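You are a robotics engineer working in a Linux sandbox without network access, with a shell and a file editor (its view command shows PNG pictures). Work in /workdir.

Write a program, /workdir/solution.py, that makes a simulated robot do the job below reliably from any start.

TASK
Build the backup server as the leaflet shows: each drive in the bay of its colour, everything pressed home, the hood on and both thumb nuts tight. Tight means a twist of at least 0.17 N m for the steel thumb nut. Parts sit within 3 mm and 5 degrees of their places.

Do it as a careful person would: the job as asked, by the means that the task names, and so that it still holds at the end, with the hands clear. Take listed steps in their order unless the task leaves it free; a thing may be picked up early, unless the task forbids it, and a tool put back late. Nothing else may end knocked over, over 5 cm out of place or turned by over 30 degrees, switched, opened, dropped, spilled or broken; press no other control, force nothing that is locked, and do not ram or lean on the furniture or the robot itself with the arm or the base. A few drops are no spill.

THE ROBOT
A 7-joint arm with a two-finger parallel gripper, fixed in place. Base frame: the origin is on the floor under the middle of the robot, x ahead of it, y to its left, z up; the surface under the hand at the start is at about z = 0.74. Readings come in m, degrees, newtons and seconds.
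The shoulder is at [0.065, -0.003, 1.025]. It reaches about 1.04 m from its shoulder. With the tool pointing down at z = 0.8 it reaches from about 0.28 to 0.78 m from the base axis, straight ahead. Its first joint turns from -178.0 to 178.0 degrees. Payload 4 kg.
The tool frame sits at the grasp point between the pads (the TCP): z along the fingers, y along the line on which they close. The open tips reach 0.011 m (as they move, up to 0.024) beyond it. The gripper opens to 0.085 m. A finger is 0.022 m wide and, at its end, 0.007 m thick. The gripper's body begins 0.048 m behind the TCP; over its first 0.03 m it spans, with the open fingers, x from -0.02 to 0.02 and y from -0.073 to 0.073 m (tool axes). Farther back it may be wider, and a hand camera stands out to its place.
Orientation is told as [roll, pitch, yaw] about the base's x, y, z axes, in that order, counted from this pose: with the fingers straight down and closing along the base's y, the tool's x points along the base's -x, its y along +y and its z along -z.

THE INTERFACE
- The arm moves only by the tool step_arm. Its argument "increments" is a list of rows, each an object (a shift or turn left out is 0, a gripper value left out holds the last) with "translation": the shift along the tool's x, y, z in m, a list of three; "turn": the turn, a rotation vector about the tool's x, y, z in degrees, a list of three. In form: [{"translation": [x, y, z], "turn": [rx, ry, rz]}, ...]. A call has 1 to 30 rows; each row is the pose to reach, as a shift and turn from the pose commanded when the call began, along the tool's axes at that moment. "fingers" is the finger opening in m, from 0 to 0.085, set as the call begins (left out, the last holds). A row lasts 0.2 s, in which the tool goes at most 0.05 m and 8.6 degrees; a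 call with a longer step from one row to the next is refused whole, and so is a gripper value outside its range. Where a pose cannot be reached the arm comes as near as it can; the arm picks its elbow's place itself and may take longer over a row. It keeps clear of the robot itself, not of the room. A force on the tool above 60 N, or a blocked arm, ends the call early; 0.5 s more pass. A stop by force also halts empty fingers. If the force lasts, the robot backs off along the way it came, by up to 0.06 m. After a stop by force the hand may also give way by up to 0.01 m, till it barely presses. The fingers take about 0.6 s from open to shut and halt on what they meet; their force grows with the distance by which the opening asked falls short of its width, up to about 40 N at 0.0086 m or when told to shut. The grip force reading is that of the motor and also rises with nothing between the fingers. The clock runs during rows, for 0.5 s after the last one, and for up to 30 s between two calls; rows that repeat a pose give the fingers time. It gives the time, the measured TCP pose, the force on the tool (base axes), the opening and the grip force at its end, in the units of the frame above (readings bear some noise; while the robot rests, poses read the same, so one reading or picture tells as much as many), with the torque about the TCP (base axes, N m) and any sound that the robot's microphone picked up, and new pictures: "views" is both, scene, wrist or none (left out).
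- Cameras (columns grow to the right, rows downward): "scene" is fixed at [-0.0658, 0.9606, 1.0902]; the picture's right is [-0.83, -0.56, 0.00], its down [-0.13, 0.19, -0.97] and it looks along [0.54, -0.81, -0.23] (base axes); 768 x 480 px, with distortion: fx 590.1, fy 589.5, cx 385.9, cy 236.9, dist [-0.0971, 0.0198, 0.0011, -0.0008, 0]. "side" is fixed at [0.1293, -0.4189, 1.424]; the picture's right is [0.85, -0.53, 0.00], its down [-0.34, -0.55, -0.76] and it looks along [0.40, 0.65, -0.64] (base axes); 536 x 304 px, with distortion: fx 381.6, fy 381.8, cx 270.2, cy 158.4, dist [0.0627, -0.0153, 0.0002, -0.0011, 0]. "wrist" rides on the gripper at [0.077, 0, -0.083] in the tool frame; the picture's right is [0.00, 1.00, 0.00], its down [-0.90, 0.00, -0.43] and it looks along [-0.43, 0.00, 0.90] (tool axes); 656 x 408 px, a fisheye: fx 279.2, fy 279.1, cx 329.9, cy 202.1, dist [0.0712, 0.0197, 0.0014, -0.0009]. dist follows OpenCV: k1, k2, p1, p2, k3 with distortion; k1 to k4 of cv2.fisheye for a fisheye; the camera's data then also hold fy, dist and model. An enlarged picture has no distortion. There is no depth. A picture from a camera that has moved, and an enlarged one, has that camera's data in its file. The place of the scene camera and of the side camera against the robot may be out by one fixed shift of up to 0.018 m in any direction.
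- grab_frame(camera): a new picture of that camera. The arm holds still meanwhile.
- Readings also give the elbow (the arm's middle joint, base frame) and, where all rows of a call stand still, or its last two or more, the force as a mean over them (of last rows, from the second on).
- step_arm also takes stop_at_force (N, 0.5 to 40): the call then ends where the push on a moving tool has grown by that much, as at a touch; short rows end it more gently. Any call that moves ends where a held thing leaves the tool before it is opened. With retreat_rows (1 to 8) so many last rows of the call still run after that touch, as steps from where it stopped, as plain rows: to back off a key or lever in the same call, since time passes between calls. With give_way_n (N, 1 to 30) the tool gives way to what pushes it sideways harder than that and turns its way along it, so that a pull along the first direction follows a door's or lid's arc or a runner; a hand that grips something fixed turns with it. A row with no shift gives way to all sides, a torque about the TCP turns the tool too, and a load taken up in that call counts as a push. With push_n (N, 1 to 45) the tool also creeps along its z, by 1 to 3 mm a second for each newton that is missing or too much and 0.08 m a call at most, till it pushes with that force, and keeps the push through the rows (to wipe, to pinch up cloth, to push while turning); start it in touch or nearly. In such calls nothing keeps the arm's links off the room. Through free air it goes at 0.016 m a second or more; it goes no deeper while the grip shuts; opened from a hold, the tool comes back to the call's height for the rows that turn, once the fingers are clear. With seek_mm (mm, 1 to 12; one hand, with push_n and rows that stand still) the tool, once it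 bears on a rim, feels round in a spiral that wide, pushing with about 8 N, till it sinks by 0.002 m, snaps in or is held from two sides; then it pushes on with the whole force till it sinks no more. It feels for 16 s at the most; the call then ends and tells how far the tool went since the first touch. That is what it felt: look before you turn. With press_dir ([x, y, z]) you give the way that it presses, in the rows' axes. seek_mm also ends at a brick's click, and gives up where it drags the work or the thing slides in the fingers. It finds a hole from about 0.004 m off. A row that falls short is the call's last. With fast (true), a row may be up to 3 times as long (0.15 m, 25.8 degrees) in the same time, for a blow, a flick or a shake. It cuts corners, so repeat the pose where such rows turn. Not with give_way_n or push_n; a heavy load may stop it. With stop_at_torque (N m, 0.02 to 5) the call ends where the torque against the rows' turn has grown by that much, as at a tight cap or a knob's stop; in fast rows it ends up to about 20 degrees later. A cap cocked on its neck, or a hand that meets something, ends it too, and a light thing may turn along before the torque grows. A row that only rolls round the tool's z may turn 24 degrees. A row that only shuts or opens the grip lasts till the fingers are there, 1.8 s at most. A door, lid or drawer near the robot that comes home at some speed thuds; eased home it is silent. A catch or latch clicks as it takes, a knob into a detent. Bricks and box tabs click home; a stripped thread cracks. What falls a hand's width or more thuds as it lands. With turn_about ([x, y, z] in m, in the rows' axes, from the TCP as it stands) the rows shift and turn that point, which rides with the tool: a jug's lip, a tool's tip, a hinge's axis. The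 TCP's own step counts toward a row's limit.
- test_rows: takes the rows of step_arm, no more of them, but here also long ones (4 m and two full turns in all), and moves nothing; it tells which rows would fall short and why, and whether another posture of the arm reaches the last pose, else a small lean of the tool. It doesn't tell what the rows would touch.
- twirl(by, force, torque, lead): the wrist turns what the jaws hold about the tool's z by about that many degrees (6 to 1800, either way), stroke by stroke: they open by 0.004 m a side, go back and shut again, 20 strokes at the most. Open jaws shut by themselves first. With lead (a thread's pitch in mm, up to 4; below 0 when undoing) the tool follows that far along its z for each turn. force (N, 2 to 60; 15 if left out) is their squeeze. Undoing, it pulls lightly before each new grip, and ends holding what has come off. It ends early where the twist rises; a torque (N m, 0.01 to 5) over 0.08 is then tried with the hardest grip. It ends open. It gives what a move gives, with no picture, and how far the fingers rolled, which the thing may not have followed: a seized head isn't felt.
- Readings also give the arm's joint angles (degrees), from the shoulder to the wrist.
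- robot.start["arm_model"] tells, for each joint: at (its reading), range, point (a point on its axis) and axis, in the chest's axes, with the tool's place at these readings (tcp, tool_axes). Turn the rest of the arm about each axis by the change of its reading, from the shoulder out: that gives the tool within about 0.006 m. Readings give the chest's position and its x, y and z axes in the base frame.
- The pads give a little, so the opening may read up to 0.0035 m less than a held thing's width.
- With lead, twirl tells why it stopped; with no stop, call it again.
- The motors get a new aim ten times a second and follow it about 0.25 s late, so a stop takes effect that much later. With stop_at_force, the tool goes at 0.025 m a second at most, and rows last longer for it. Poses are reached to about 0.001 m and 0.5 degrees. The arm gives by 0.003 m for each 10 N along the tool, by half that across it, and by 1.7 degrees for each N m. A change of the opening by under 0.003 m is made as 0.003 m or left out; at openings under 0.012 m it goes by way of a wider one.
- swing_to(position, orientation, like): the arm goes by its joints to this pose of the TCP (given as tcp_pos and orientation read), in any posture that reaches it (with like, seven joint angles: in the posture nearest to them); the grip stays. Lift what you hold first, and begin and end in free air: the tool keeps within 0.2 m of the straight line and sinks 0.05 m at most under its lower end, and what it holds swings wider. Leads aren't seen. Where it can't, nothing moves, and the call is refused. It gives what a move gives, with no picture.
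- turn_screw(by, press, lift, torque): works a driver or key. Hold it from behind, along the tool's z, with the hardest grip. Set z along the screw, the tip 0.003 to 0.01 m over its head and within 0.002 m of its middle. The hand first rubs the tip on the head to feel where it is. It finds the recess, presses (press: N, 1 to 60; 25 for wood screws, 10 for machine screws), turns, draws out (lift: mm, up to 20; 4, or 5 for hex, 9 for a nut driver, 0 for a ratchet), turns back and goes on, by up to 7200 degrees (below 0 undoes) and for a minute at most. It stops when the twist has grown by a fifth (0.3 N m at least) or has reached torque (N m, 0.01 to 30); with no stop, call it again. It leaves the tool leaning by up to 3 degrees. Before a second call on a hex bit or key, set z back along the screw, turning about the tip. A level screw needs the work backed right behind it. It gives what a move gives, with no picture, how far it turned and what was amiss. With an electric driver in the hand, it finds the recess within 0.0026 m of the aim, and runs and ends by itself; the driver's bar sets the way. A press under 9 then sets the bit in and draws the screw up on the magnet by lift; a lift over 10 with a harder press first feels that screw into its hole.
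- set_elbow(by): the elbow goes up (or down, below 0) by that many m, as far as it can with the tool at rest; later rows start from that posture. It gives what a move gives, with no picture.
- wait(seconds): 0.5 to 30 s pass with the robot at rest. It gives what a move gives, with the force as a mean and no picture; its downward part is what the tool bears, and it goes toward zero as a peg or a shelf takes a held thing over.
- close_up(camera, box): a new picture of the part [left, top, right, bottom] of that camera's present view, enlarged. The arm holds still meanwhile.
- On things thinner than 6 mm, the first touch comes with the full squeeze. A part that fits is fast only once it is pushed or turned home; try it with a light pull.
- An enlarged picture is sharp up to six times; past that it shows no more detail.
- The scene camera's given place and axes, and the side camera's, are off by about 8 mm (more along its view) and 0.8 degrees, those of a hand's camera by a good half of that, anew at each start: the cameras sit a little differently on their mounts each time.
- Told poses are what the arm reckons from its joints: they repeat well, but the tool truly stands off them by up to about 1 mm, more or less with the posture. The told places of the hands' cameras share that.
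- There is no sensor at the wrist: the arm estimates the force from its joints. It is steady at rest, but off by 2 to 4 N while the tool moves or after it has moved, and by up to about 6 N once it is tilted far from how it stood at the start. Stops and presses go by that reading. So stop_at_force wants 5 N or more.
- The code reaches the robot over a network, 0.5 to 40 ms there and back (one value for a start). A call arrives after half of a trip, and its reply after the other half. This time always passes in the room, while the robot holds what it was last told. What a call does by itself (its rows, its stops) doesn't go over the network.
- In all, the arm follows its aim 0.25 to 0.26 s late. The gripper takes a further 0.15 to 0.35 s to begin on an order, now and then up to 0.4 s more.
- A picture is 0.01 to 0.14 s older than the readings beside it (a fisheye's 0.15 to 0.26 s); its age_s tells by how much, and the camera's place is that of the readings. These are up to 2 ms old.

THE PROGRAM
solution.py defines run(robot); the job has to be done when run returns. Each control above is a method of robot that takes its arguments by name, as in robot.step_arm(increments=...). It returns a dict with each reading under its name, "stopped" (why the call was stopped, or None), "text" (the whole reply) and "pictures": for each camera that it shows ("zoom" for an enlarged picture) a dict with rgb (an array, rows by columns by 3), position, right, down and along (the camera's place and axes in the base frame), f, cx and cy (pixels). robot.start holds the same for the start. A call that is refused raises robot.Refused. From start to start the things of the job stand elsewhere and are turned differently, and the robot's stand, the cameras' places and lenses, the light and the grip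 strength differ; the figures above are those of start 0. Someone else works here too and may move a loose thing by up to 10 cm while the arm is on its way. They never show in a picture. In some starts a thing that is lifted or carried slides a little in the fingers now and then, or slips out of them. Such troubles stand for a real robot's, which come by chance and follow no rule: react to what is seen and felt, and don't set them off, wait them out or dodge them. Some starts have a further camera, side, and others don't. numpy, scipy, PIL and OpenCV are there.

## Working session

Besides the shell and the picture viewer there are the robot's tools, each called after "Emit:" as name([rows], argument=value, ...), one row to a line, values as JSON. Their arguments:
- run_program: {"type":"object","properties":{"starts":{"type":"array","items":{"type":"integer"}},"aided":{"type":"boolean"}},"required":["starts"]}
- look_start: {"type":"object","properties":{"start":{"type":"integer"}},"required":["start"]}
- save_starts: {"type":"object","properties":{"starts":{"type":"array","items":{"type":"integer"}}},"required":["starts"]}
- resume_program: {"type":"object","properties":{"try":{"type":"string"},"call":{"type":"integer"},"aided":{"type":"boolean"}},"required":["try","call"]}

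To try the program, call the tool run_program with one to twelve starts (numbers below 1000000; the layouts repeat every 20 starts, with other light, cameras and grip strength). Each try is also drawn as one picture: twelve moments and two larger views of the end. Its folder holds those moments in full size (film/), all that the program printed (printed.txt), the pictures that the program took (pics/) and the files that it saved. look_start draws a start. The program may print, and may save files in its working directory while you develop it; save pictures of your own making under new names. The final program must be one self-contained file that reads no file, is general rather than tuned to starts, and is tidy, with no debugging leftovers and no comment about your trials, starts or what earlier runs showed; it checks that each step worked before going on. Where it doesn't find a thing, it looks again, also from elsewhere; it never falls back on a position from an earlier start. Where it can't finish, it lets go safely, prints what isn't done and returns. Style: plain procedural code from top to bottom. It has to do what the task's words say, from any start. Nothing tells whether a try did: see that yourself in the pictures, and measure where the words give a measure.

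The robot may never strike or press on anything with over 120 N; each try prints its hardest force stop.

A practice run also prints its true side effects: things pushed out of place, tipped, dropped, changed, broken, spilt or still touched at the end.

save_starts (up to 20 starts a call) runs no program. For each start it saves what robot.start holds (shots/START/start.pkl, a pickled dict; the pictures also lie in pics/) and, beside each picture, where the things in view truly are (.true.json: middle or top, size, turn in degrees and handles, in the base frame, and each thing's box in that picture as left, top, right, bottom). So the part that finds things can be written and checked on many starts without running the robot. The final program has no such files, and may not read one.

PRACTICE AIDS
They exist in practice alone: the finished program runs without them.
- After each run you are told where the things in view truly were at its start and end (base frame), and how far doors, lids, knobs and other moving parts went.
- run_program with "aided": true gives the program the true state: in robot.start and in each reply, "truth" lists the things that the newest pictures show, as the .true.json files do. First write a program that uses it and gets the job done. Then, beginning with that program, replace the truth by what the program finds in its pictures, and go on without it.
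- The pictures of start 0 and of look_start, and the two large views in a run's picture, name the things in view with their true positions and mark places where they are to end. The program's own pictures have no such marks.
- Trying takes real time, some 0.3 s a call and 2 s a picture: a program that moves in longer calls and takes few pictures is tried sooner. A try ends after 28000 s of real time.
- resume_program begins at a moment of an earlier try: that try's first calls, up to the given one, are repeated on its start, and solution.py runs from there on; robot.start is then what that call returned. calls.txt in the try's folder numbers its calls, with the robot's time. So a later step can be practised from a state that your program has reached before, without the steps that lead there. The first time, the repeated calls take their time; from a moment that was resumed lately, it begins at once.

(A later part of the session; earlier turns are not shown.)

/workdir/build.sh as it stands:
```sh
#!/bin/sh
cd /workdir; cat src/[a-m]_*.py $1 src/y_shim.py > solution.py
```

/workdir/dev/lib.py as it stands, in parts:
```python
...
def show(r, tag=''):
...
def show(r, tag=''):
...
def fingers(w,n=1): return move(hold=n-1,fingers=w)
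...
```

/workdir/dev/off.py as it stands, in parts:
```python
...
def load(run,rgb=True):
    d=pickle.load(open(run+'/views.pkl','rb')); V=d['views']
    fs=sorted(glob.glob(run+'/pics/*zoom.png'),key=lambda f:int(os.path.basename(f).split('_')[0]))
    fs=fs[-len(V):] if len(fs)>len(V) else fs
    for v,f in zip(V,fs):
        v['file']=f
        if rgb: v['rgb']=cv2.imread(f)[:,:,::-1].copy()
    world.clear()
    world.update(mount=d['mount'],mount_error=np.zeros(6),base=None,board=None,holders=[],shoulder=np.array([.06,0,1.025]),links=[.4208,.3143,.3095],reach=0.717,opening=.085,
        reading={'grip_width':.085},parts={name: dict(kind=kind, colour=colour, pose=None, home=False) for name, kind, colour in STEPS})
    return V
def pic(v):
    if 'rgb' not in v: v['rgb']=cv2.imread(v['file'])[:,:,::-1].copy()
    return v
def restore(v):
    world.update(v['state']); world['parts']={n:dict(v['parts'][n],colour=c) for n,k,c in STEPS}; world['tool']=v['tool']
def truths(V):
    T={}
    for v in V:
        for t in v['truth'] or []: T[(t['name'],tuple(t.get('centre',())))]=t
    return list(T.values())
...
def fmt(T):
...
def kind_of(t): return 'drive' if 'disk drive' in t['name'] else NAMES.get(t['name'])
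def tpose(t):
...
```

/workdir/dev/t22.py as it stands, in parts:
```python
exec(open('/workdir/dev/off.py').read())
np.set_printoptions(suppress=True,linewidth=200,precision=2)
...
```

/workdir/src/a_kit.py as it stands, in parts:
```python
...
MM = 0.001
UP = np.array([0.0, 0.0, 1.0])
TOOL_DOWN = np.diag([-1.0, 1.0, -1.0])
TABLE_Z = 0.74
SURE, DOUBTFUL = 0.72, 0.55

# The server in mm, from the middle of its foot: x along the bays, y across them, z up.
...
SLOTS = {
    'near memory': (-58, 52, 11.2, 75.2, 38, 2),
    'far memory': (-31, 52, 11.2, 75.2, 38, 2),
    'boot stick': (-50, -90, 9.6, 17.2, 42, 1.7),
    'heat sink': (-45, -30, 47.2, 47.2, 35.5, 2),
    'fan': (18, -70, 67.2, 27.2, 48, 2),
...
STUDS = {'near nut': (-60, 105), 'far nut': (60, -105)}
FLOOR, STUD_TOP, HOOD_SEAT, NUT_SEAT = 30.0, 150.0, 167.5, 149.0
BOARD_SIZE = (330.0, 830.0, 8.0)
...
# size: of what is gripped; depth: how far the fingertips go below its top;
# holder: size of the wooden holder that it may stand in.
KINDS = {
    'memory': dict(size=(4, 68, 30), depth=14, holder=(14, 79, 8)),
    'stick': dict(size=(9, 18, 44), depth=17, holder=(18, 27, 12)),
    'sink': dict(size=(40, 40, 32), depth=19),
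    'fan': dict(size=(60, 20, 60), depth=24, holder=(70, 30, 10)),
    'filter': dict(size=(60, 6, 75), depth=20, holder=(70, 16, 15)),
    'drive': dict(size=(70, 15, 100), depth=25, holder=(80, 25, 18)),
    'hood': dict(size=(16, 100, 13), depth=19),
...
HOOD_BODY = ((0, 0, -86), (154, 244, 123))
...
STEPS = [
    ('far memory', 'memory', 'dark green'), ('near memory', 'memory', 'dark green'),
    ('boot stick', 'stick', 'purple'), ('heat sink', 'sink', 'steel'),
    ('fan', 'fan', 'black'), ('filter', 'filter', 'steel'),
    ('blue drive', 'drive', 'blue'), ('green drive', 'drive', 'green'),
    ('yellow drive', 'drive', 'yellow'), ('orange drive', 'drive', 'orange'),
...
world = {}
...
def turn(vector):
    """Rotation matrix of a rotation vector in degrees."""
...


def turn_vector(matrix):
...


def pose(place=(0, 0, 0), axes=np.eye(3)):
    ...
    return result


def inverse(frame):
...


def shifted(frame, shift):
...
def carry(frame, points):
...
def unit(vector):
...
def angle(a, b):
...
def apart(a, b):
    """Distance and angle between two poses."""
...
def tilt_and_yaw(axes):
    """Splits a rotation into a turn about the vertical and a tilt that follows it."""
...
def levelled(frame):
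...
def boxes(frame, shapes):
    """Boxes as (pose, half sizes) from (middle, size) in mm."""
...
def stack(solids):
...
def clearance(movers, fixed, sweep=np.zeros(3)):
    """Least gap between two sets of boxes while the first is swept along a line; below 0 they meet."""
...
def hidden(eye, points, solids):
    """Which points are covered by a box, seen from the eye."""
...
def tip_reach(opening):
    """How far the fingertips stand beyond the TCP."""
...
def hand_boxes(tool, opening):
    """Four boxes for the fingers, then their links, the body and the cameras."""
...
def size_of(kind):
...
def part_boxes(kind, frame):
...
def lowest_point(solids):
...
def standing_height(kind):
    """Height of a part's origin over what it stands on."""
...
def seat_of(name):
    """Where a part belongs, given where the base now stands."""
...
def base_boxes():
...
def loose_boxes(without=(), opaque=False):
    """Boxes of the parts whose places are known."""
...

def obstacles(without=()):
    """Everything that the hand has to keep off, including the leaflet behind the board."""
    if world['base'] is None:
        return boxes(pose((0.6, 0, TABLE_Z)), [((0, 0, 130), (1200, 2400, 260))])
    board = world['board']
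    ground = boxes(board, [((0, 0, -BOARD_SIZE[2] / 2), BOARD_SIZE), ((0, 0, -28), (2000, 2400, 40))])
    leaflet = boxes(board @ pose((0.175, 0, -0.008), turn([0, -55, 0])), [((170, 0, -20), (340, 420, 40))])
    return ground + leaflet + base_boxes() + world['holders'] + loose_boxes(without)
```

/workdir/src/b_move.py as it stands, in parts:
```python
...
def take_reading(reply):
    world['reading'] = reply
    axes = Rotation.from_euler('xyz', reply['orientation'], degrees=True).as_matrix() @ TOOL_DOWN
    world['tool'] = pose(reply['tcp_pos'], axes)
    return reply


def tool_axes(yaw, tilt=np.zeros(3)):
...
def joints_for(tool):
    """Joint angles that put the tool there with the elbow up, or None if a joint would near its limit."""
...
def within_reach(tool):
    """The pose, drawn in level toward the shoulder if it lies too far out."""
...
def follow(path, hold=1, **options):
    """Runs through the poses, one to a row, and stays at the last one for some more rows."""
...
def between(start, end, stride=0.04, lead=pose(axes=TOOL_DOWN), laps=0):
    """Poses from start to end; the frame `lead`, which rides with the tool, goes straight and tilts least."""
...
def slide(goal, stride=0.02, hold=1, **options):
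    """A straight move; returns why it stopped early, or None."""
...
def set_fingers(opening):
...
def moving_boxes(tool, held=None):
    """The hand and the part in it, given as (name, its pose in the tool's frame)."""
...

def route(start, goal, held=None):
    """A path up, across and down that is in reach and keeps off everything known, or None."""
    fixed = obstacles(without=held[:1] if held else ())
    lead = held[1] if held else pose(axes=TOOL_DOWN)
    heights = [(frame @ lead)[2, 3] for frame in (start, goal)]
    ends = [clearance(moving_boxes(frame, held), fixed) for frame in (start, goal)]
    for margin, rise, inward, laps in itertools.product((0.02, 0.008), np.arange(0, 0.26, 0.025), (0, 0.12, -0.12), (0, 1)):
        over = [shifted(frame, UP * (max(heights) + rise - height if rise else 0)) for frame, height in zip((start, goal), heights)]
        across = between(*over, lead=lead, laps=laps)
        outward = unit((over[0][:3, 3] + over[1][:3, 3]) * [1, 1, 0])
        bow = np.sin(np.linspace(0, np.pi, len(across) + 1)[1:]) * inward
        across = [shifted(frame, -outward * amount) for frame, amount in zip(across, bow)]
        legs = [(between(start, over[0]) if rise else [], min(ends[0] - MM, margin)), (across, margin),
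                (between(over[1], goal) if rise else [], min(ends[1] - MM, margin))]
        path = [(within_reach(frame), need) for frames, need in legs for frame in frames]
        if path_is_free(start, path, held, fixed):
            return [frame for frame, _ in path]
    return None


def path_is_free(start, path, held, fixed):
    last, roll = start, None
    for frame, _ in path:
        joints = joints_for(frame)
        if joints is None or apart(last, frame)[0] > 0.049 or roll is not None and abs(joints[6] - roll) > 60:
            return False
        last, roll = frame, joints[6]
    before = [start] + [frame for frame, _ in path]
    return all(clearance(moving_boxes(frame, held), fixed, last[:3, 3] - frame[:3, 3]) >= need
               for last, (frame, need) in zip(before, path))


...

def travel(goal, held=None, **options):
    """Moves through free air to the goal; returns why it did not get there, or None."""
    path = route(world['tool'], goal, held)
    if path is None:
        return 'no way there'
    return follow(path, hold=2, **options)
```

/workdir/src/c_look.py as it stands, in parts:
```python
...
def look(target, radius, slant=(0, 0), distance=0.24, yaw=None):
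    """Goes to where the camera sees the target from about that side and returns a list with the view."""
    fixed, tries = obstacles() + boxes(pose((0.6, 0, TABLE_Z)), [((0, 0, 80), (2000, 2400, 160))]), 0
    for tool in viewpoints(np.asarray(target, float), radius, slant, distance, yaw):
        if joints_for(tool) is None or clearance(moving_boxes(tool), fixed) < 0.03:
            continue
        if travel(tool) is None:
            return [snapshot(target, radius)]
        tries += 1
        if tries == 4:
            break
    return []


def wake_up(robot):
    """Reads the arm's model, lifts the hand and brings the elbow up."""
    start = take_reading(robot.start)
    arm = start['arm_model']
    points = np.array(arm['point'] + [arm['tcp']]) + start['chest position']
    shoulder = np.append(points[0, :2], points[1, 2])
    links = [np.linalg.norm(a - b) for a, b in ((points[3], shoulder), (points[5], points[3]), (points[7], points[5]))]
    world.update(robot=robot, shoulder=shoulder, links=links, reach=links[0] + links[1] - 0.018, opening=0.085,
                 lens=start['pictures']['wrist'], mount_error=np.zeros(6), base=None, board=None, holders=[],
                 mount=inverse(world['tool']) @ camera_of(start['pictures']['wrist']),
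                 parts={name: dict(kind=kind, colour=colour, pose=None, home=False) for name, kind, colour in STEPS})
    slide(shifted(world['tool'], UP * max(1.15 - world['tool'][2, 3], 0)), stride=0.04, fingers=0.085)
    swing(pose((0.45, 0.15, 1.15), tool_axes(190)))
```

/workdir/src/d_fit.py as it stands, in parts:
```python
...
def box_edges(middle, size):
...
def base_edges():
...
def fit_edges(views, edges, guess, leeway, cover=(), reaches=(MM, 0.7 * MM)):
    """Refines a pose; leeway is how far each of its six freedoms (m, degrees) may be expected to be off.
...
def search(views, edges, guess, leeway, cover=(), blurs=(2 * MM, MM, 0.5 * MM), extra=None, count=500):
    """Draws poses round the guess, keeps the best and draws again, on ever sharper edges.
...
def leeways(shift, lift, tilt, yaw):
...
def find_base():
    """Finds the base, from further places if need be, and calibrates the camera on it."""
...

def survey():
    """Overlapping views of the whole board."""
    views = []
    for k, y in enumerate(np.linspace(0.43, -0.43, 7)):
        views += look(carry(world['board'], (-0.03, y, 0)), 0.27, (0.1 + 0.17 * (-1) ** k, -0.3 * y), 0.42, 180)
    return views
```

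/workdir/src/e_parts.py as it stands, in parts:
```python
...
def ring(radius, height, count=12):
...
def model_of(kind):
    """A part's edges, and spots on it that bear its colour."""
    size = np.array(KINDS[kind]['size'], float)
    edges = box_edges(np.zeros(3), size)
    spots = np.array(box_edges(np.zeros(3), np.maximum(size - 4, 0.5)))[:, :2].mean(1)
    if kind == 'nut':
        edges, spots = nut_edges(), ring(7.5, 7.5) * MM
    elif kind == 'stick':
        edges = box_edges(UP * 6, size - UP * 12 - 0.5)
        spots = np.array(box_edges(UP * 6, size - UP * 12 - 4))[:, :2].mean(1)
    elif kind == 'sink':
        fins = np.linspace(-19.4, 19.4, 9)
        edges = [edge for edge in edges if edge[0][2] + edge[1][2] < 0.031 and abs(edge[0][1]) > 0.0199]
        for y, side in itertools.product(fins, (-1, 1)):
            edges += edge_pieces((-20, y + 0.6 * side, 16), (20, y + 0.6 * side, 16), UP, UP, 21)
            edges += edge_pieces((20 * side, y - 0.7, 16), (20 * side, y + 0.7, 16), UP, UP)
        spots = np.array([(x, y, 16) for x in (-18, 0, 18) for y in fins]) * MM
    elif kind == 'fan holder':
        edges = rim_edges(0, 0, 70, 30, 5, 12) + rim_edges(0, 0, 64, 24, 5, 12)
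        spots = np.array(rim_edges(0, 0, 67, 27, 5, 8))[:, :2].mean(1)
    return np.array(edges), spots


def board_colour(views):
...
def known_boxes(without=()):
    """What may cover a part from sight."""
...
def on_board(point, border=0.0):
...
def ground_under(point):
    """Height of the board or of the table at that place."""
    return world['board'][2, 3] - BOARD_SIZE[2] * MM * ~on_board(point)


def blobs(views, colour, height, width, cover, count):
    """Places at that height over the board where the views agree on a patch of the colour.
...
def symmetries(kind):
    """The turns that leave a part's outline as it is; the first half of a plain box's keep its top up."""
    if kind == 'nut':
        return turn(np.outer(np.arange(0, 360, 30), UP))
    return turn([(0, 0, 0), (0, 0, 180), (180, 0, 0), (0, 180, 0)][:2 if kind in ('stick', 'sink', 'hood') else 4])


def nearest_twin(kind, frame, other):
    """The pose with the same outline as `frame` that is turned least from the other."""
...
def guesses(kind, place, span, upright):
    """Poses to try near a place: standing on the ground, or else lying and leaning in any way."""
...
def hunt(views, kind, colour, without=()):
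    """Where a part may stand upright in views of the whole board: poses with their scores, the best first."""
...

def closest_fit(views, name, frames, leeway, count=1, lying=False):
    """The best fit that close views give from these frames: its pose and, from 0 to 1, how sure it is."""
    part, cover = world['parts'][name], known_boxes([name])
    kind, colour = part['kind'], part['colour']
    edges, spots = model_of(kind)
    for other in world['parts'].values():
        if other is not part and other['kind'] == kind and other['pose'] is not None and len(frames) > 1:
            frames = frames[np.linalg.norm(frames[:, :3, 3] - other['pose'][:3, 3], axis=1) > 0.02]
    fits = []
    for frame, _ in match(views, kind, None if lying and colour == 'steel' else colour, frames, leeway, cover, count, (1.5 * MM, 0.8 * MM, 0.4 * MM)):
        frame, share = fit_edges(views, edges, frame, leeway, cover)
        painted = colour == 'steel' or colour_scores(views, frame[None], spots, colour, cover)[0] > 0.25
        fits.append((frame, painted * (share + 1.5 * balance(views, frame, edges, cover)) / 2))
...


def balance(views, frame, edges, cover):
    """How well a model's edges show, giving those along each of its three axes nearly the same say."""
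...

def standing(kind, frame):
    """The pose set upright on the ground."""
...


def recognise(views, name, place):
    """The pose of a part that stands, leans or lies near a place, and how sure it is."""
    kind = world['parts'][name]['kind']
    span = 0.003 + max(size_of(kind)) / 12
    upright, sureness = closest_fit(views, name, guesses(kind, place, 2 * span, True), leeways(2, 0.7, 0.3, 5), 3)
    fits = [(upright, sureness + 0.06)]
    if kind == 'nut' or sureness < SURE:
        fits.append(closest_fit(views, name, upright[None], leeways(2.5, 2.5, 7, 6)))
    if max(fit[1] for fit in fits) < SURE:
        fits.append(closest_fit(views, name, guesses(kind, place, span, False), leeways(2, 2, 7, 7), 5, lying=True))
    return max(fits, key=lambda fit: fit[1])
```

```bash
cd /workdir && python - <<'EOF'
def sub(f,a,b,n=1):
    s=open(f).read(); assert a in s,(f,a); open(f,'w').write(s.replace(a,b))
f='src/a_kit.py'
sub(f,"TABLE_Z = 0.74\n","TABLE_Z = 0.74\nOVER_ALL = TABLE_Z + 0.17\n")
sub(f,"'memory': dict(size=(4, 68, 30), depth=14, holder=(14, 79, 8)),","'memory': dict(size=(4, 68, 30), depth=14, holder=(14, 79, 8), latch=True),")
sub(f,"holder=(18, 27, 12)),","holder=(18, 27, 12), latch=True),")
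sub(f,"depth=19),\n    'fan'","depth=19, latch=True),\n    'fan'")
sub(f,"holder=(80, 25, 18)),","holder=(80, 25, 18), latch=True),")
sub(f,"# holder: size of the wooden holder that it may stand in.","# holder: size of the wooden holder that it may stand in; latch: it snaps when pressed home.")
s=open(f).read(); a=s.index('def obstacles')
s=s[:a]+'''def holder_boxes():
    solids = []
    for kind, frame in world['stands']:
        size = KINDS[kind]['holder']
        solids += boxes(shifted(frame, -UP * standing_height(kind)), [((0, 0, size[2] / 2), size)])
    return solids


def airspace():
    """A box that reaches over everything on the table."""
    return [(pose((0.6, 0, TABLE_Z)), np.array([1.0, 1.2, OVER_ALL - TABLE_Z]))]


def obstacles(without=()):
    """Everything that the hand has to keep off, including the leaflet and whatever lies beyond the board's ends."""
    if world['base'] is None:
        return [(shifted(frame, UP * 0.09), half) for frame, half in airspace()]
    board = world['board']
    ground = boxes(board, [((0, 0, -1.5 - BOARD_SIZE[2] / 2), BOARD_SIZE), ((0, 0, -29.5), (2000, 2400, 40)),
                           ((150, 660, 30), (400, 400, 80)), ((150, -660, 30), (400, 400, 80))])
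    leaflet = boxes(board @ pose((0.175, 0, -0.008), turn([0, -55, 0])), [((170, 0, -20), (340, 420, 40))])
    return ground + leaflet + base_boxes() + holder_boxes() + loose_boxes(without)
'''
open(f,'w').write(s)
f='src/b_move.py'
sub(f,"    world['reading'] = reply\n","    world['reading'] = reply\n    world['snaps'] += any('heard' in line and 'snap' in line for line in reply['text'].splitlines())\n")
s=open(f).read(); a=s.index('def route'); b=s.index('def path_is_free')
s=s[:a]+'''def route(start, goal, held=None):
    """A path up and across, and one down, that are in reach and keep off everything known; or None."""
    fixed = obstacles(without=held[:1] if held else ())
    lead = held[1] if held else pose(axes=TOOL_DOWN)
    heights = [(frame @ lead)[2, 3] for frame in (start, goal)]
    ends = [clearance(moving_boxes(frame, held), fixed) for frame in (start, goal)]
    for margin, rise, inward, laps in itertools.product((0.02, 0.008), np.arange(0, 0.26, 0.025), (0, 0.12, -0.12), (0, 1)):
        over = [shifted(frame, UP * (max(heights) + rise - height if rise else 0)) for frame, height in zip((start, goal), heights)]
        across = between(*over, lead=lead, laps=laps)
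        outward = unit((over[0][:3, 3] + over[1][:3, 3]) * [1, 1, 0])
        bow = np.sin(np.linspace(0, np.pi, len(across) + 1)[1:]) * inward
        across = [shifted(frame, -outward * amount) for frame, amount in zip(across, bow)]
        if not held and min(lowest_point(moving_boxes(frame)) for frame in over[:1] + across) < OVER_ALL:
            continue
        legs = [(between(start, over[0]) if rise else [], min(ends[0] - MM, margin)), (across, margin),
                (between(over[1], goal) if rise else [], min(ends[1] - MM, margin))]
        path = [(within_reach(frame), need) for frames, need in legs for frame in frames]
        if path_is_free(start, path, held, fixed):
            frames, split = [frame for frame, _ in path], len(legs[0][0]) + len(across)
            return frames[:split], frames[split:]
    return None


'''+s[b:]
a=s.index('def travel')
s=s[:a]+'''def travel(goal, held=None, **options):
    """Moves to the goal, feeling its way once it is down among the things; returns why it did not get there, or None."""
    legs = route(world['tool'], goal, held)
    if legs is None:
        return 'no way there'
    low = [frame for frame in legs[1] if lowest_point(moving_boxes(frame, held)) < OVER_ALL]
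    stop = follow(legs[0] + legs[1][:len(legs[1]) - len(low)], hold=1 if low else 2, **options)
    return stop or (follow(low, stop_at_force=12) if low else None)


def rise(height, **options):
    """Goes straight up, as far as the arm reaches."""
    return follow([within_reach(frame) for frame in between(world['tool'], shifted(world['tool'], UP * height), 0.015)], **options)


def press(force, rows=10, **options):
    """Pushes straight down."""
    down = world['tool'][:3, :3].T @ -UP
    return follow([world['tool']] * rows, hold=0, push_n=force, press_dir=down.tolist(), **options)
'''
open(f,'w').write(s)
f='src/c_look.py'
sub(f,"obstacles() + boxes(pose((0.6, 0, TABLE_Z)), [((0, 0, 80), (2000, 2400, 160))]), 0","obstacles() + airspace(), 0")
sub(f,"fixed) < 0.03:","fixed) < 0.025:")
sub(f,"if travel(tool) is None:","if travel(tool, fingers=0.085 if lowest_point(moving_boxes(world['tool'])) > OVER_ALL else world['opening']) is None:")
sub(f,"    start = take_reading(robot.start)\n","    world['snaps'] = 0\n    start = take_reading(robot.start)\n")
sub(f,"holders=[]","stands=[]")
sub(f,"pose=None, home=False)","pose=None, handled=False, latched=False, home=False)")
f='src/e_parts.py'
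sub(f,"world['holders']","holder_boxes()")
sub(f,"edges = box_edges(UP * 6, size - UP * 12 - 0.5)","edges = box_edges(UP * 6, size - UP * 12 - 0.5) + box_edges(UP * -16, np.array([4.5, 12, 12]))")
sub(f,'''    """Height of the board or of the table at that place."""
    return world['board'][2, 3] - BOARD_SIZE[2] * MM * ~on_board(point)
''','''    """Height of the table, the board or the server at that place."""
    on_server = (np.abs(carry(inverse(world['base']), point)[..., :2]) < (0.074, 0.119)).all(-1)
    server = HOOD_SEAT + HOOD_BODY[0][2] + HOOD_BODY[1][2] / 2 if world['parts']['hood']['home'] else FLOOR
    return world['board'][2, 3] + (server * on_server - BOARD_SIZE[2] * ~on_board(point)) * MM
''')
sub(f,'''    """The turns that leave a part's outline as it is; the first half of a plain box's keep its top up."""''','''    """The turns that leave a part's outline as it is."""''')
s=open(f).read(); a=s.index('def standing(')
s=s[:a]+'''def recognise(views, name, place):
    """The pose of a part that stands, leans or lies near a place, and how sure it is."""
    kind = world['parts'][name]['kind']
    span = 0.003 + max(size_of(kind)) / 12
    upright, sureness = closest_fit(views, name, guesses(kind, place, 2 * span, True), leeways(2, 1.2, 0.3, 5), 3)
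    fits = [(upright, sureness + (0.04 if kind == 'nut' else 0.1))]
    if kind == 'nut' or sureness < SURE:
        fits.append(closest_fit(views, name, upright[None], leeways(2.5, 2.5, 7, 6)))
    if max(fit[1] for fit in fits) < SURE:
        fits.append(closest_fit(views, name, guesses(kind, place, span, False), leeways(2, 2, 7, 7), 5, lying=True))
    frame, sureness = max(fits, key=lambda fit: fit[1])
    sunk = ground_under(frame[:3, 3]) + standing_height(kind) - frame[2, 3]
    return (shifted(levelled(frame), UP * sunk) if frame is upright and abs(sunk) < 2.5 * MM else frame), sureness
'''
open(f,'w').write(s)
f='src/d_fit.py'
sub(f,'''def survey():
    """Overlapping views of the whole board."""
    views = []
    for k, y in enumerate(np.linspace(0.43, -0.43, 7)):
        views += look(carry(world['board'], (-0.03, y, 0)), 0.27, (0.1 + 0.17 * (-1) ** k, -0.3 * y), 0.42, 180)
    return views
''','''def follow_base(views, cover):
    """Brings the base's pose up to date, since it slides on the board; False if the views don't confirm it."""
    edges = base_edges()
    near, _ = search(views, edges, world['base'], leeways(2, 1, 0.05, 0.7), cover, (1.5 * MM, 0.6 * MM), count=200)
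    frame, share = fit_edges(views, edges, near, leeways(2, 1, 0.05, 0.7), cover)
    if share > 0.6:
        world['base'] = shifted(levelled(frame), UP * (world['board'][2, 3] - frame[2, 3]))
        for name, part in world['parts'].items():
            if part['home']:
                part['pose'] = seat_of(name)
    return frame if share > 0.6 else None
''')
EOF
cat > src/f_find.py <<'EOF'


# ---------------------------------------------------------------- keeping track of the parts

def remember(name, frame):
    """Stores a part's pose, and the holder that it stands in if it hasn't been handled yet."""
    part = world['parts'][name]
    kind = part['kind']
    part['pose'] = nearest_twin(kind, frame, world['base'] if part['pose'] is None else part['pose'])
    if 'holder' in KINDS[kind] and kind != 'fan' and not part['handled'] and angle(part['pose'][:3, 2], UP) < 2:
        note_stand(kind, part['pose'])


def note_stand(kind, frame):
    world['stands'] = [stand for stand in world['stands'] if apart(stand[1], frame)[0] > 0.015] + [(kind, frame)]


def take_stock():
    """Surveys the board, from new sides each time, and finds the parts that stand on it. Returns the views."""
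    world['surveys'] += 1
    views = []
    for k, y in enumerate(np.linspace(0.43, -0.43, 7 + world['surveys'] // 3 % 3)):
        slant = 0.1 + 0.17 * (-1) ** (k + world['surveys'] + 1), -0.3 * y
        views += look(carry(world['board'], (-0.03, y, 0)), 0.27, slant, 0.42, 180)
    world['board_colour'] = board_colour(views)
    loose = [name for kind in ('drive', 'stick', 'hood', 'memory', 'filter', 'sink', 'fan', 'nut')
             for name, part in world['parts'].items() if part['kind'] == kind and not part['home']]
    for name in loose:
        world['parts'][name]['pose'] = None
    for name in loose:
        part = world['parts'][name]
        fits = [fit for fit in hunt(views, part['kind'], part['colour']) if fit[1] > 0.6 and not taken(name, fit[0][None])[0]]
        if fits:
            remember(name, fits[0][0])
    if all(kind != 'fan' for kind, _ in world['stands']):
        for frame, score in hunt(views, 'fan holder', 'wood', ['fan'])[:1]:
            if score > 0.6:
                note_stand('fan', shifted(frame, UP * (standing_height('fan') - standing_height('fan holder'))))
    return views


def look_round(name, frame, radius):
    """Two close views of a part, from the sides on which least is in the way."""
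    points = carry(frame, model_of(world['parts'][name]['kind'])[0][:, 0])
    slants = ring(0.36, 1, 8)
    merit = np.array([np.mean(~hidden(frame[:3, 3] + 0.26 * slant, points, known_boxes([name]))) for slant in slants])
    first = np.argmax(merit - 0.1 * slants[:, 0])
    second = np.argmax(merit + np.linalg.norm(slants - slants[first], axis=1))
    return [view for k in (first, second) for view in look(frame[:3, 3], radius, slants[k, :2], 0.25)]


def inspect(name, frame):
    """Looks closely at a place and stores the part's pose if it is there."""
    kind = world['parts'][name]['kind']
    views = look_round(name, frame, 0.04 + max(size_of(kind)) / 2)
    if len(views) < 2:
        return False
    found, sureness = recognise(views, name, frame[:3, 3])
    if sureness > DOUBTFUL:
        remember(name, found)
    return sureness > DOUBTFUL


def locate(name):
    """Finds a part in close views: where it was last seen, else wherever new surveys show something like it."""
    part = world['parts'][name]
    if part['pose'] is not None and inspect(name, part['pose']):
        return True
    for _ in range(3):
        views = take_stock()
        leads = [] if part['pose'] is None else [part['pose']]
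        size, colour = size_of(part['kind']), None if part['colour'] == 'steel' else part['colour']
        leads += [pose(place) for place in blobs(views, colour, min(size) / 2, np.median(size), known_boxes([name]), 4)]
        for frame in leads:
            if inspect(name, frame):
                return True
    part['pose'] = None
    return False
EOF
cat > src/g_plan.py <<'EOF'


# ---------------------------------------------------------------- choosing grasps

def pad_area(kind, tool, width):
    """How many square millimetres of a pad bear on the part; the tool is given in the part's frame."""
    pad = np.stack(np.meshgrid(np.arange(-10.5, 11), [0], -np.arange(0.5, 30)), -1).reshape(-1, 3) * MM + UP * tip_reach(width)
    return np.sum((np.abs(carry(tool, pad)) < size_of(kind) / 2).all(1))


def grips(kind, frame):
    """Ways to hold a part that stands or lies at that pose: (cost, the tool in the part's frame, width)."""
    size, depth = size_of(kind), KINDS[kind]['depth'] * MM
    leans = (0, 7, -7, 15, -15, 22, -22, 30, -30, 38, -38, 45, -45, 52, -52, 60, -60, 75, -75, 90, -90, 105, -105, 135, -135, 180)
    rolls = (0, 35, -35) if kind == 'hood' else (0,)
    for yaw, lean, roll, short in itertools.product(range(0, 360, 15 if kind == 'nut' else 90), leans, rolls, (0, 0.2, 0.4)):
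        axes = tool_axes(yaw) @ turn([0, lean, 0]) @ turn([roll, 0, 0])
        slope = angle(frame[:3, :3] @ axes[:, 2], -UP)
        width = size[0] - 0.6 * MM if kind == 'nut' else np.abs(axes[:, 1]) @ size
        if slope > 62 or width > 0.072:
            continue
        spot = UP * (size[2] / 2 - (0.6 - short) * depth) * (abs(lean) <= 60)
        tool = pose(spot + axes[:, 2] * (0.4 * depth - tip_reach(width)), axes)
        if roll:
            tool = pose(axes[:, 2] * (0.011 - short * depth / 2 - tip_reach(width)), axes)
        over = lowest_point(hand_boxes(frame @ tool, width)[:4]) - ground_under(frame[:3, 3])
        tool = shifted(tool, frame[2, :3] * max(1.2 * MM - over, 0))
        area = pad_area(kind, tool, width)
        if area >= 6:
            across = 0.3 if kind == 'sink' and yaw % 180 else 20 * (width - min(size[:2])) * (kind != 'nut')
            yield slope / 40 + abs(roll) / 10 + 2 * short + across + 30 / area, tool, width


def room_for(name, frame, grip, fixed, gaps):
    """How far to open the fingers beyond the part to come down on it at that pose, and what that costs; or None."""
    _, grasp, width = grip
    tool, body = frame @ grasp, part_boxes(world['parts'][name]['kind'], frame)
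    joints = joints_for(tool)
    if joints is None or joints_for(shifted(tool, UP * 0.045)) is None:
        return None
    options = []
    for gap in gaps:
        hand = hand_boxes(tool, width + 2 * gap) + hand_boxes(tool, width)[:4]
        room = min(clearance(hand, fixed + body[1:], UP * 0.12), clearance(hand[4:-4], body[:1]))
        if room > 0.5 * MM:
            options.append((max(4 - room / MM, 0) / 3 + (gaps[0] - gap) * 60 + max(abs(joints[6]) - 90, 0) / 300, width + 2 * gap))
        if room > 4 * MM:
            break
    return min(options, default=None)


def takeable(name, frame):
    """The grips with which the hand can take the part at that pose: (cost, grip, opening), the simplest first."""
    fixed = obstacles([name])
    options = []
    for grip in grips(world['parts'][name]['kind'], frame):
        room = room_for(name, frame, grip, fixed, [gap * MM for gap in (7, 4.5, 2.5)])
        if room:
            options.append((grip[0] + room[0], grip, room[1]))
    return sorted(options, key=lambda option: option[0])


def best_move(name, options, place, flush=False):
    """The simplest of these grips that can put the part at the place: (grip, opening, the part's turn there); or None."""
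    part, fixed = world['parts'][name], obstacles([name])
    turns = symmetries(part['kind'])
    best, least = None, np.inf
    for (cost, grip, opening), (k, twist) in itertools.product(options, enumerate(turns)):
        frame = place @ pose(axes=twist)
        upset = part['kind'] in ('memory', 'stick', 'filter', 'drive') and k and part['pose'][2, 2] > 0.8
        cost += 3 * bool(upset) + angle((frame @ grip[1])[:3, 2], -UP) / 80 + apart(frame, part['pose'])[1] / 600
        if cost >= least or (frame @ grip[1])[2, 2] > -0.45 or flush and abs(grip[1][2, 1]) > 0.01:
            continue
        room = room_for(name, frame, grip, fixed, [3 * MM, 2 * MM])
        height = UP * (0.145 if part['kind'] == 'hood' and flush else 0.06)
        if room and cost + room[0] < least and joints_for(shifted(frame @ grip[1], height)) is not None:
            best, least = (grip, opening, twist), cost + room[0]
    return best


def resting_places(name, frame):
    """Places to put a part down for a new grip: empty holders, then free spots, upright and as it lies now."""
    kind = world['parts'][name]['kind']
    others = loose_boxes([name])
    for stand_kind, stand in sorted(world['stands'], key=lambda stand: apart(stand[1], frame)[0]):
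        if stand_kind == kind and clearance(part_boxes(kind, stand), others) > 3 * MM:
            yield stand
    tilt = pose(axes=frame[:3, :3] if frame[2, 2] < 0.8 else np.eye(3))
    face = np.abs(tilt[2, :3]).argmax()
    flat = turn(unit(np.cross(tilt[:3, face] * tilt[2, face], UP)) * angle(tilt[:3, face] * tilt[2, face], UP)) @ tilt[:3, :3]
    spots = [carry(world['board'], (x, y, 0)) for x in np.arange(-0.11, 0.1, 0.025) for y in np.arange(-0.36, 0.37, 0.025)]
    spots.sort(key=lambda spot: np.linalg.norm(spot - frame[:3, 3]) + np.linalg.norm(spot - world['base'][:3, 3]))
    fixed = obstacles([name])[2:]
    for axes in [np.eye(3)] * (kind in ('sink', 'fan', 'hood', 'nut')) + [flat] * (frame[2, 2] < 0.8):
        used = []
        for spot, yaw in itertools.product(spots, range(0, 360, 45)):
            place = pose(spot, turn(UP * yaw) @ axes)
            place = shifted(place, UP * (spot[2] - lowest_point(part_boxes(kind, place))))
            fresh = all(yaw != other[1] or np.linalg.norm(spot - other[0]) > 0.06 for other in used)
            if fresh and len(used) < 40 and clearance(part_boxes(kind, place), fixed) > (0.012 if kind == 'hood' else 0.03):
                used.append((spot, yaw))
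                yield place


def plan_move(name, frame, detours=2):
    """A grip and a goal for the part at that pose: its seat (None), or else a place from which it gets there."""
    options = takeable(name, frame)
    move = best_move(name, options, seat_of(name), flush=True)
    if move or not detours or not options:
        return move and (*move, None)
    for place in resting_places(name, frame):
        if detours < 2 and place[2, 2] < 0.8:
            break
        move = best_move(name, options, place)
        if move and plan_move(name, place @ pose(axes=move[2]), int(place[2, 2] < 0.8)):
            return (*move, place)
    return None
EOF
cat > src/h_job.py <<'EOF'


# ---------------------------------------------------------------- picking and placing

def top_of(name):
    part = world['parts'][name]
    return part['pose'][2, 3] + np.abs(part['pose'][2, :3]) @ size_of(part['kind']) / 2


def holding(width):
    return abs(world['reading']['grip_width'] + 1.5 * MM - width) < min(4.5 * MM, 0.75 * width)


def let_go(width):
    """Opens the fingers just clear of the part and leaves it upward."""
    set_fingers(width + 6 * MM)
    rise(0.04, stop_at_force=12)


def pick_up(name, grip, opening):
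    """Takes the part after a last look from just over it; returns its pose in the tool's frame, or None."""
    part = world['parts'][name]
    _, grasp, width = grip
    tool = part['pose'] @ grasp
    height = np.clip(top_of(name) + 0.022 - lowest_point(hand_boxes(tool, opening)), 0.03, 0.06)
    world['opening'] = opening
    set_fingers(opening)
    if travel(within_reach(shifted(tool, UP * height))):
        rise(0.03)
        part['pose'] = None
        return None
    view = snapshot(part['pose'][:3, 3], 0.025 + max(size_of(part['kind'])) / 2)
    level = pose(part['pose'][:3, 3])
    edges = moved_edges(model_of(part['kind'])[0], inverse(level) @ part['pose'])
    found, sureness = settle([view], edges, level, leeways(1.5, 0.4, 0.2, 1.5), known_boxes([name]))
    if sureness < DOUBTFUL or apart(found, level)[0] > 4 * MM:
        return None
    part['pose'] = found @ inverse(level) @ part['pose']
    tool = part['pose'] @ grasp
    if slide(shifted(tool, UP * (height - 0.012))) or slide(tool, stop_at_force=9) and apart(world['tool'], tool)[0] > 2.5 * MM:
        rise(0.05)
        return None
    set_fingers(0)
    part['handled'] = True
    if not holding(width):
        let_go(max(width, world['reading']['grip_width']))
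        return None
    held = inverse(world['tool']) @ part['pose']
    held = pose(held[:3, 3] * [1, 0, 1], inverse(grasp)[:3, :3])
    if rise(0.03, stop_at_force=20) or not holding(width):
        return lose(name, held)
    return held


def lose(name, held):
    """Notes where a part should be after it has left the hand or stuck, and clears the hand."""
    part = world['parts'][name]
    place = (world['tool'] @ held)[:3, 3]
    if np.linalg.norm((place - part['pose'][:3, 3])[:2]) > 0.02:
        part['pose'] = pose((*place[:2], ground_under(place) + standing_height(part['kind'])), part['pose'][:3, :3])
    if world['reading']['grip_width'] > 1.5 * MM:
        let_go(world['reading']['grip_width'])
    rise(0.03)
    return None


def moved_edges(edges, frame):
    return np.concatenate([carry(frame, edges[:, :2]), edges[:, 2:] @ frame[:3, :3].T], axis=1)


def settle(views, edges, guess, leeway, cover):
    """The best fit near a guess and how sure it is."""
    near, _ = search(views, edges, guess, leeway, cover, (1.5 * MM, 0.8 * MM, 0.4 * MM), count=300)
    frame, share = fit_edges(views, edges, near, leeway, cover)
    return frame, (share + 1.5 * balance(views, frame, edges, cover)) / 2


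def measure_in_hand(view, name, held):
    """The part's pose in the tool's frame, allowing for a slide between the pads; None if the view doesn't show it."""
    kind = world['parts'][name]['kind']
    edges = moved_edges(model_of(kind)[0], held)
    fits = []
    for shift, swing, doubt in ((1, 0.7, 0), (5, 7, 0.06)):
        frame, sureness = settle([view], edges, view['tool'], np.array([shift * MM, 0.4 * MM, shift * MM, 0.4, swing, 0.4]), ())
        fits.append((sureness - doubt, frame))
    sureness, frame = max(fits, key=lambda fit: fit[0])
    return inverse(view['tool']) @ frame @ held if sureness > 0.45 else None


def entry_height(name):
    """How far over its seat a part is when it meets its slot or stud."""
    if name == 'hood':
        return (STUD_TOP - 20) * MM
    return (STUD_TOP + 7.5 - NUT_SEAT if name in STUDS else SLOTS[name][4] - FLOOR) * MM


def bring_over(name, held, twist, place):
    """Carries the part to just over its seat (or the place) and measures both there; returns its pose in the hand."""
    part = world['parts'][name]
    for attempt in range(3):
        goal = (seat_of(name) if place is None else place) @ pose(axes=twist)
        hover = shifted(goal, UP * (0.013 + (entry_height(name) if place is None else 0.018))) @ inverse(held)
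        stop = slide(within_reach(hover), stop_at_force=12) if attempt else travel(within_reach(hover), (name, held))
        if stop == 'no way there':
            return None
        if stop and 'left the tool' in stop:
            return lose(name, held)
        aim = (world['tool'] @ held)[:3, 3] if name == 'hood' else (goal[:3, 3] + (world['tool'] @ held)[:3, 3]) / 2
        view = snapshot(aim, 0.09)
        found = measure_in_hand(view, name, held)
        moved = 0 if found is None else max(apart(found, held)[0] / (4 * MM), apart(found, held)[1] / 3)
        held = held if found is None else found
        if place is None:
            follow_base([view], loose_boxes([name], opaque=True) + part_boxes(part['kind'], world['tool'] @ held)[:3])
        if moved < 1 and not stop:
            break
    return held


def put_down(name, held, width, twist, place):
    """Sets the part down at a resting place."""
    goal = place @ pose(axes=twist)
    slide(shifted(goal, UP * 0.024) @ inverse(held), stop_at_force=12)
    slide(shifted(goal, -UP * MM) @ inverse(held), stride=0.004, stop_at_force=6)
    world['parts'][name]['pose'] = world['tool'] @ held
    let_go(width)


def insert(name, held, width, twist):
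    """Lowers the part into its slot or onto its stud, feels for the way in if it catches, and presses it home."""
    part = world['parts'][name]
    goal = seat_of(name) @ pose(axes=twist)
    entry, snaps = entry_height(name), world['snaps']

    def height():
        return (world['tool'] @ held)[2, 3] - goal[2, 3]
    stop = slide(shifted(goal, UP * (entry + 5 * MM)) @ inverse(held), stop_at_force=12)
    stop = stop or slide(goal @ inverse(held), stride=0.004, stop_at_force=7)
    if stop and 'left the tool' in stop:
        return lose(name, held)
    if height() > min(entry - 2 * MM, 6 * MM) or name in STUDS:
        press(8, seek_mm=4)
    if name not in STUDS:
        press(40 if part['kind'] not in ('fan', 'filter') else 20, give_way_n=2)
        part['latched'] = world['snaps'] > snaps
    press(2, rows=6, give_way_n=2)
    part['pose'] = world['tool'] @ held
    let_go(width)


# ---------------------------------------------------------------- making parts fast

def in_seat(name):
    """Looks whether the part is in its slot or on its stud; returns how high it stands over its seat, or None."""
    part = world['parts'][name]
    views = look_round(name, seat_of(name), 0.1)
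    base = follow_base(views, loose_boxes(opaque=True)) if views else None
    if base is None:
        return None
    seat = base @ inverse(world['base']) @ seat_of(name)
    found, sureness = closest_fit(views, name, shifted(seat, UP * 2 * MM)[None], leeways(1, 3, 1.5, 8 if name in STUDS else 1))
    offset = found[:3, 3] - seat[:3, 3]
    if sureness < 0.5 or np.hypot(*offset[:2]) > 3 * MM or angle(found[:3, 2], UP) > (8 if name in STUDS else 4):
        return None
    part['pose'] = shifted(seat_of(name), UP * offset[2])
    return offset[2]


def press_on_top(name):
    """Presses a part home with the tips of the shut fingers."""
    part = world['parts'][name]
    top, fixed = np.append(part['pose'][:2, 3], top_of(name)), obstacles([name])
    yaw = tilt_and_yaw(part['pose'][:3, :3])[1]
    for lean, spin in itertools.product((0, 10, -10, 20, -20, 30, -30, 40, -40), (180, 90, 270, 0)):
        axes = tool_axes(yaw + spin) @ turn([0, lean, 0])
        tool = pose(top - axes[:, 2] * tip_reach(0) + axes[:, 0] * 0.011 * np.sign(np.round(axes[2, 0], 2)), axes)
        hover = shifted(tool, UP * 0.012)
        if joints_for(hover) is not None and clearance(hand_boxes(shifted(tool, -UP * 5 * MM), 0), fixed, UP * 0.1) > 3 * MM:
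            set_fingers(0)
            if travel(hover):
                return
            snaps = world['snaps']
            slide(shifted(tool, -UP * 6 * MM), stride=0.004, stop_at_force=8)
            press(45)
            if KINDS[part['kind']].get('latch') and world['snaps'] == snaps:
                rise(-4 * MM, hold=3)
            part['latched'] = part['latched'] or world['snaps'] > snaps
            press(2, rows=6)
            rise(0.03)
            return


def tighten(name):
    """Runs a nut down its stud until the twist has risen; True if it did."""
    part = world['parts'][name]
    spot = part['pose'][:3, 3] + UP * (0.0075 - 0.008)
    inward = unit(np.cross(UP, spot - world['shoulder']))
    yaw = np.degrees(np.arctan2(*(spot - world['shoulder'])[1::-1])) + 180
    for lean in np.arange(0, 12, 0.5):
        axes = tool_axes(yaw, -inward * lean)
        tool = pose(spot - axes[:, 2] * tip_reach(0.0235), axes)
        if joints_for(tool) is not None:
            break
    set_fingers(0.036)
    if travel(within_reach(shifted(tool, UP * 0.02))) or slide(tool, stop_at_force=9):
        rise(0.03)
        return False
    tight = False
    for _ in range(5):
        stop = take_reading(world['robot'].twirl(by=1800, force=15, torque=0.25, lead=1.0))['stopped']
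        tight = bool(stop) and 'torque asked for' in stop
        if stop:
            break
    world['opening'] = world['reading']['grip_width']
    let_go(0.03)
    return tight


def finish(name):
    """Makes a part that is in its slot or on its stud fast; True once it is home, None if it isn't there."""
    part = world['parts'][name]
    for attempt in range(3):
        height = in_seat(name)
        if height is None or height > (10 if name in STUDS else 8) * MM:
            return None
        needs_latch = name in STUDS or KINDS[part['kind']].get('latch') and attempt < 2
        if height < 2.5 * MM and (part['latched'] or not needs_latch):
            return True
        if name in STUDS:
            part['latched'] = tighten(name)
        else:
            press_on_top(name)
    return False


def install(name):
    """Brings a part home, whatever happens to it on the way; False if that can't be done."""
    part = world['parts'][name]
    for _ in range(8):
        near_seat = part['pose'] is not None and np.linalg.norm((part['pose'] - seat_of(name))[:2, 3]) < 0.012
        if near_seat and finish(name):
            part.update(home=True, pose=seat_of(name))
            return True
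        if not locate(name):
            return False
        move = plan_move(name, part['pose'])
        if move is None:
            part['pose'] = None
            continue
        grip, opening, twist, place = move
        held = pick_up(name, grip, opening)
        held = None if held is None else bring_over(name, held, twist, place)
        if held is None:
            continue
        if place is None:
            insert(name, held, grip[2], twist)
        else:
            put_down(name, held, grip[2], twist, place)
    return False


def run(robot):
    wake_up(robot)
    if not find_base():
        print('Not done: the server base was not found.')
        return
    take_stock()
    for name, _, _ in STEPS:
        if not install(name):
            break
    rise(0.05)
    left = [name for name, part in world['parts'].items() if not part['home']]
    print('Not done: ' + ', '.join(left) + '.' if left else 'The server is built.')
EOF
sed -i "s/stands=\[\],/stands=[], surveys=0,/" src/c_look.py
python - <<'EOF'
def sub(f,a,b,n=1):
    s=open(f).read(); assert a in s,(f,a); open(f,'w').write(s.replace(a,b))
f='/workdir/src/e_parts.py'
sub(f,'''    for other in world['parts'].values():
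        if other is not part and other['kind'] == kind and other['pose'] is not None and len(frames) > 1:
            frames = frames[np.linalg.norm(frames[:, :3, 3] - other['pose'][:3, 3], axis=1) > 0.02]
''','''    if len(frames) > 1:
        frames = frames[~taken(name, frames)]
''')
sub(f,'''def closest_fit(''','''def taken(name, frames):
    """Which of these poses belong to another part of the same kind."""
    kind = world['parts'][name]['kind']
    places = [part['pose'][:3, 3] for other, part in world['parts'].items() if other != name and part['kind'] == kind and part['pose'] is not None]
    return (np.linalg.norm(frames[:, None, :3, 3] - np.reshape(places, (-1, 3)), axis=2) < 0.018).any(1)


def closest_fit(''')
sub('/workdir/src/d_fit.py',"since it slides on the board; False if the views don't confirm it.","since it slides on the board; returns the fit, or None if it is poor.")
EOF
cat > src/y_shim.py <<'EOF'


# ---- development shim
import builtins, pickle, time, traceback, sys
_log = open('log.txt', 'a')
_t0 = time.time()
DEV = dict(calls=0, truth={}, views=[], last=None)
np.set_printoptions(suppress=True, linewidth=250, precision=1)
def log(*a):
    builtins.print('[%d %.0fs]' % (DEV['calls'], time.time() - _t0), *a, file=_log, flush=True)
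def print(*a):
    log('PRINT', *a); builtins.print(*a)
_KNOWN = ('clock','tcp_pos','orientation','contact_force','torque','grip_width','gripper_force','joint angles','elbow','chest','joints allow','mean force','stopped','stops so')
def _f(T):
    if T is None: return 'None'
    t, y = tilt_and_yaw(T[:3, :3] if T[2, 2] > -.3 else T[:3, :3] @ TOOL_DOWN); return '%s y%.1f t%s' % (T[:3, 3] * 1000, y, t[:2])
class Spy:
    def __init__(self, robot):
        self._r = robot; self.Refused = robot.Refused; self.start = robot.start
        DEV['truth0'] = robot.start.get('truth')
    def __getattr__(self, name):
        f = getattr(self._r, name)
        def call(**kw):
            r = f(**kw); DEV['calls'] += 1
            if r.get('truth') is not None and (r.get('pictures') or name == 'close_up'): DEV['last'] = r['truth']
            if 'tcp_pos' in r and name != 'close_up':
                o = ' '.join('%s=%s' % (k[:7], round(float(v), 4) if k != 'increments' else len(v)) for k, v in kw.items() if k not in ('like', 'position', 'orientation', 'press_dir', 'views'))
                log('  ', name[:5], o, 't%.0f' % r['clock'], np.array(r['tcp_pos']) * 1000, r['orientation'], 'F', r['contact_force'], 'w%.1f' % (r['grip_width'] * 1000), 'J', np.round(r['joint angles']).astype(int).tolist(),
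                    (r['stopped'] or '')[:70], [l[:160] for l in r['text'].split('\n') if l and not l.startswith(_KNOWN)] or '')
            return r
        return call
_snapshot = snapshot
def _state():
    return pickle.loads(pickle.dumps({k: x for k, x in world.items() if k not in ('robot', 'reading', 'lens')}))
def snapshot(*a, **k):
    v = _snapshot(*a, **k)
    v['call'] = DEV['calls']; v['truth'] = DEV['last']
    fr = sys._getframe(1); tag = []
    while fr and len(tag) < 4:
        tag.append(fr.f_code.co_name); fr = fr.f_back
    DEV['views'].append(dict({k: x for k, x in v.items() if k != 'rgb'}, tag=tag, args=a, state=_state()))
    log('   PIC', len(DEV['views']) - 1, tag[:3])
    return v
_NAMES = {'fan': 'cooling fan', 'filter': 'dust filter', 'hood': 'clear server hood', 'memory': 'memory module', 'sink': 'heat sink', 'stick': 'boot stick', 'nut': 'steel thumb nut'}
def _true(name, T):
    if T is None or not DEV['last']: return ''
    k = 'base' if name == 'base' else world['parts'][name]['kind']
    ts = [t for t in DEV['last'] if t['name'] == _NAMES.get(k, 'server base' if k == 'base' else name.replace(' ', ' disk '))]
    if not ts: return 'TRUE unseen'
    p = carry(T, (0, 0, {'hood': -.0705, 'base': .075}.get(k, 0)))
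    t = min(ts, key=lambda t: np.linalg.norm(p - t['centre']))
    return 'ERR %s dyaw %.1f tilt %.0f/%s' % ((p - t['centre']) * 1000, (tilt_and_yaw(T[:3, :3])[1] - t['yaw']) % 180 - 90, angle(T[:3, 2], UP), t['tilt'])
def _wrap(fn, show):
    g = globals()[fn]
    def w(*a, **k):
        t = time.process_time(); r = g(*a, **k)
        log(fn.upper(), show(a, r), '(%.0fs)' % (time.process_time() - t) if time.process_time() - t > 3 else ''); return r
    globals()[fn] = w
_wrap('recognise', lambda a, r: '%s %.2f %s %s' % (a[1], r[1], _f(r[0]), _true(a[1], r[0])))
_wrap('closest_fit', lambda a, r: ' . %s n%d %.2f %s' % (a[1], len(a[2]), r[1], _true(a[1], r[0])))
_wrap('settle', lambda a, r: ' . %.2f moved %.1f mm %.1f deg' % (r[1], apart(a[2], r[0])[0] * 1000, apart(a[2], r[0])[1]))
_wrap('measure_in_hand', lambda a, r: '%s was: %s now: %s' % (a[1], _true(a[1], a[0]['tool'] @ a[2]), None if r is None else _true(a[1], a[0]['tool'] @ r)))
_wrap('follow_base', lambda a, r: '%s %s' % (_f(r), _true('base', r)))
_wrap('in_seat', lambda a, r: '%s %s %s' % (a[0], r and round(r * 1000, 1), _true(a[0], seat_of(a[0]))))
_wrap('take_stock', lambda a, r: ' '.join('%s:%s' % (n[:6], None if p['pose'] is None else (p['pose'][:2, 3] * 1000).astype(int)) for n, p in world['parts'].items() if not p['home']) + ' stands %d' % len(world['stands']))
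_wrap('find_base', lambda a, r: '%s %s %s' % (r, _f(world['base']), world['mount_error'] * [1e3, 1e3, 1e3, 1, 1, 1]))
_wrap('pick_up', lambda a, r: '%s %s' % (a[0], 'FAILED' if r is None else 'ok'))
_wrap('lose', lambda a, r: '%s LOST' % a[0])
_wrap('tighten', lambda a, r: '%s %s' % (a[0], r))
_wrap('press_on_top', lambda a, r: a[0])
_wrap('insert', lambda a, r: '%s latched %s %s' % (a[0], world['parts'][a[0]]['latched'], (world['parts'][a[0]]['pose'] - seat_of(a[0]))[:3, 3] * 1000))
_plan_move = plan_move
def plan_move(name, frame, detours=2):
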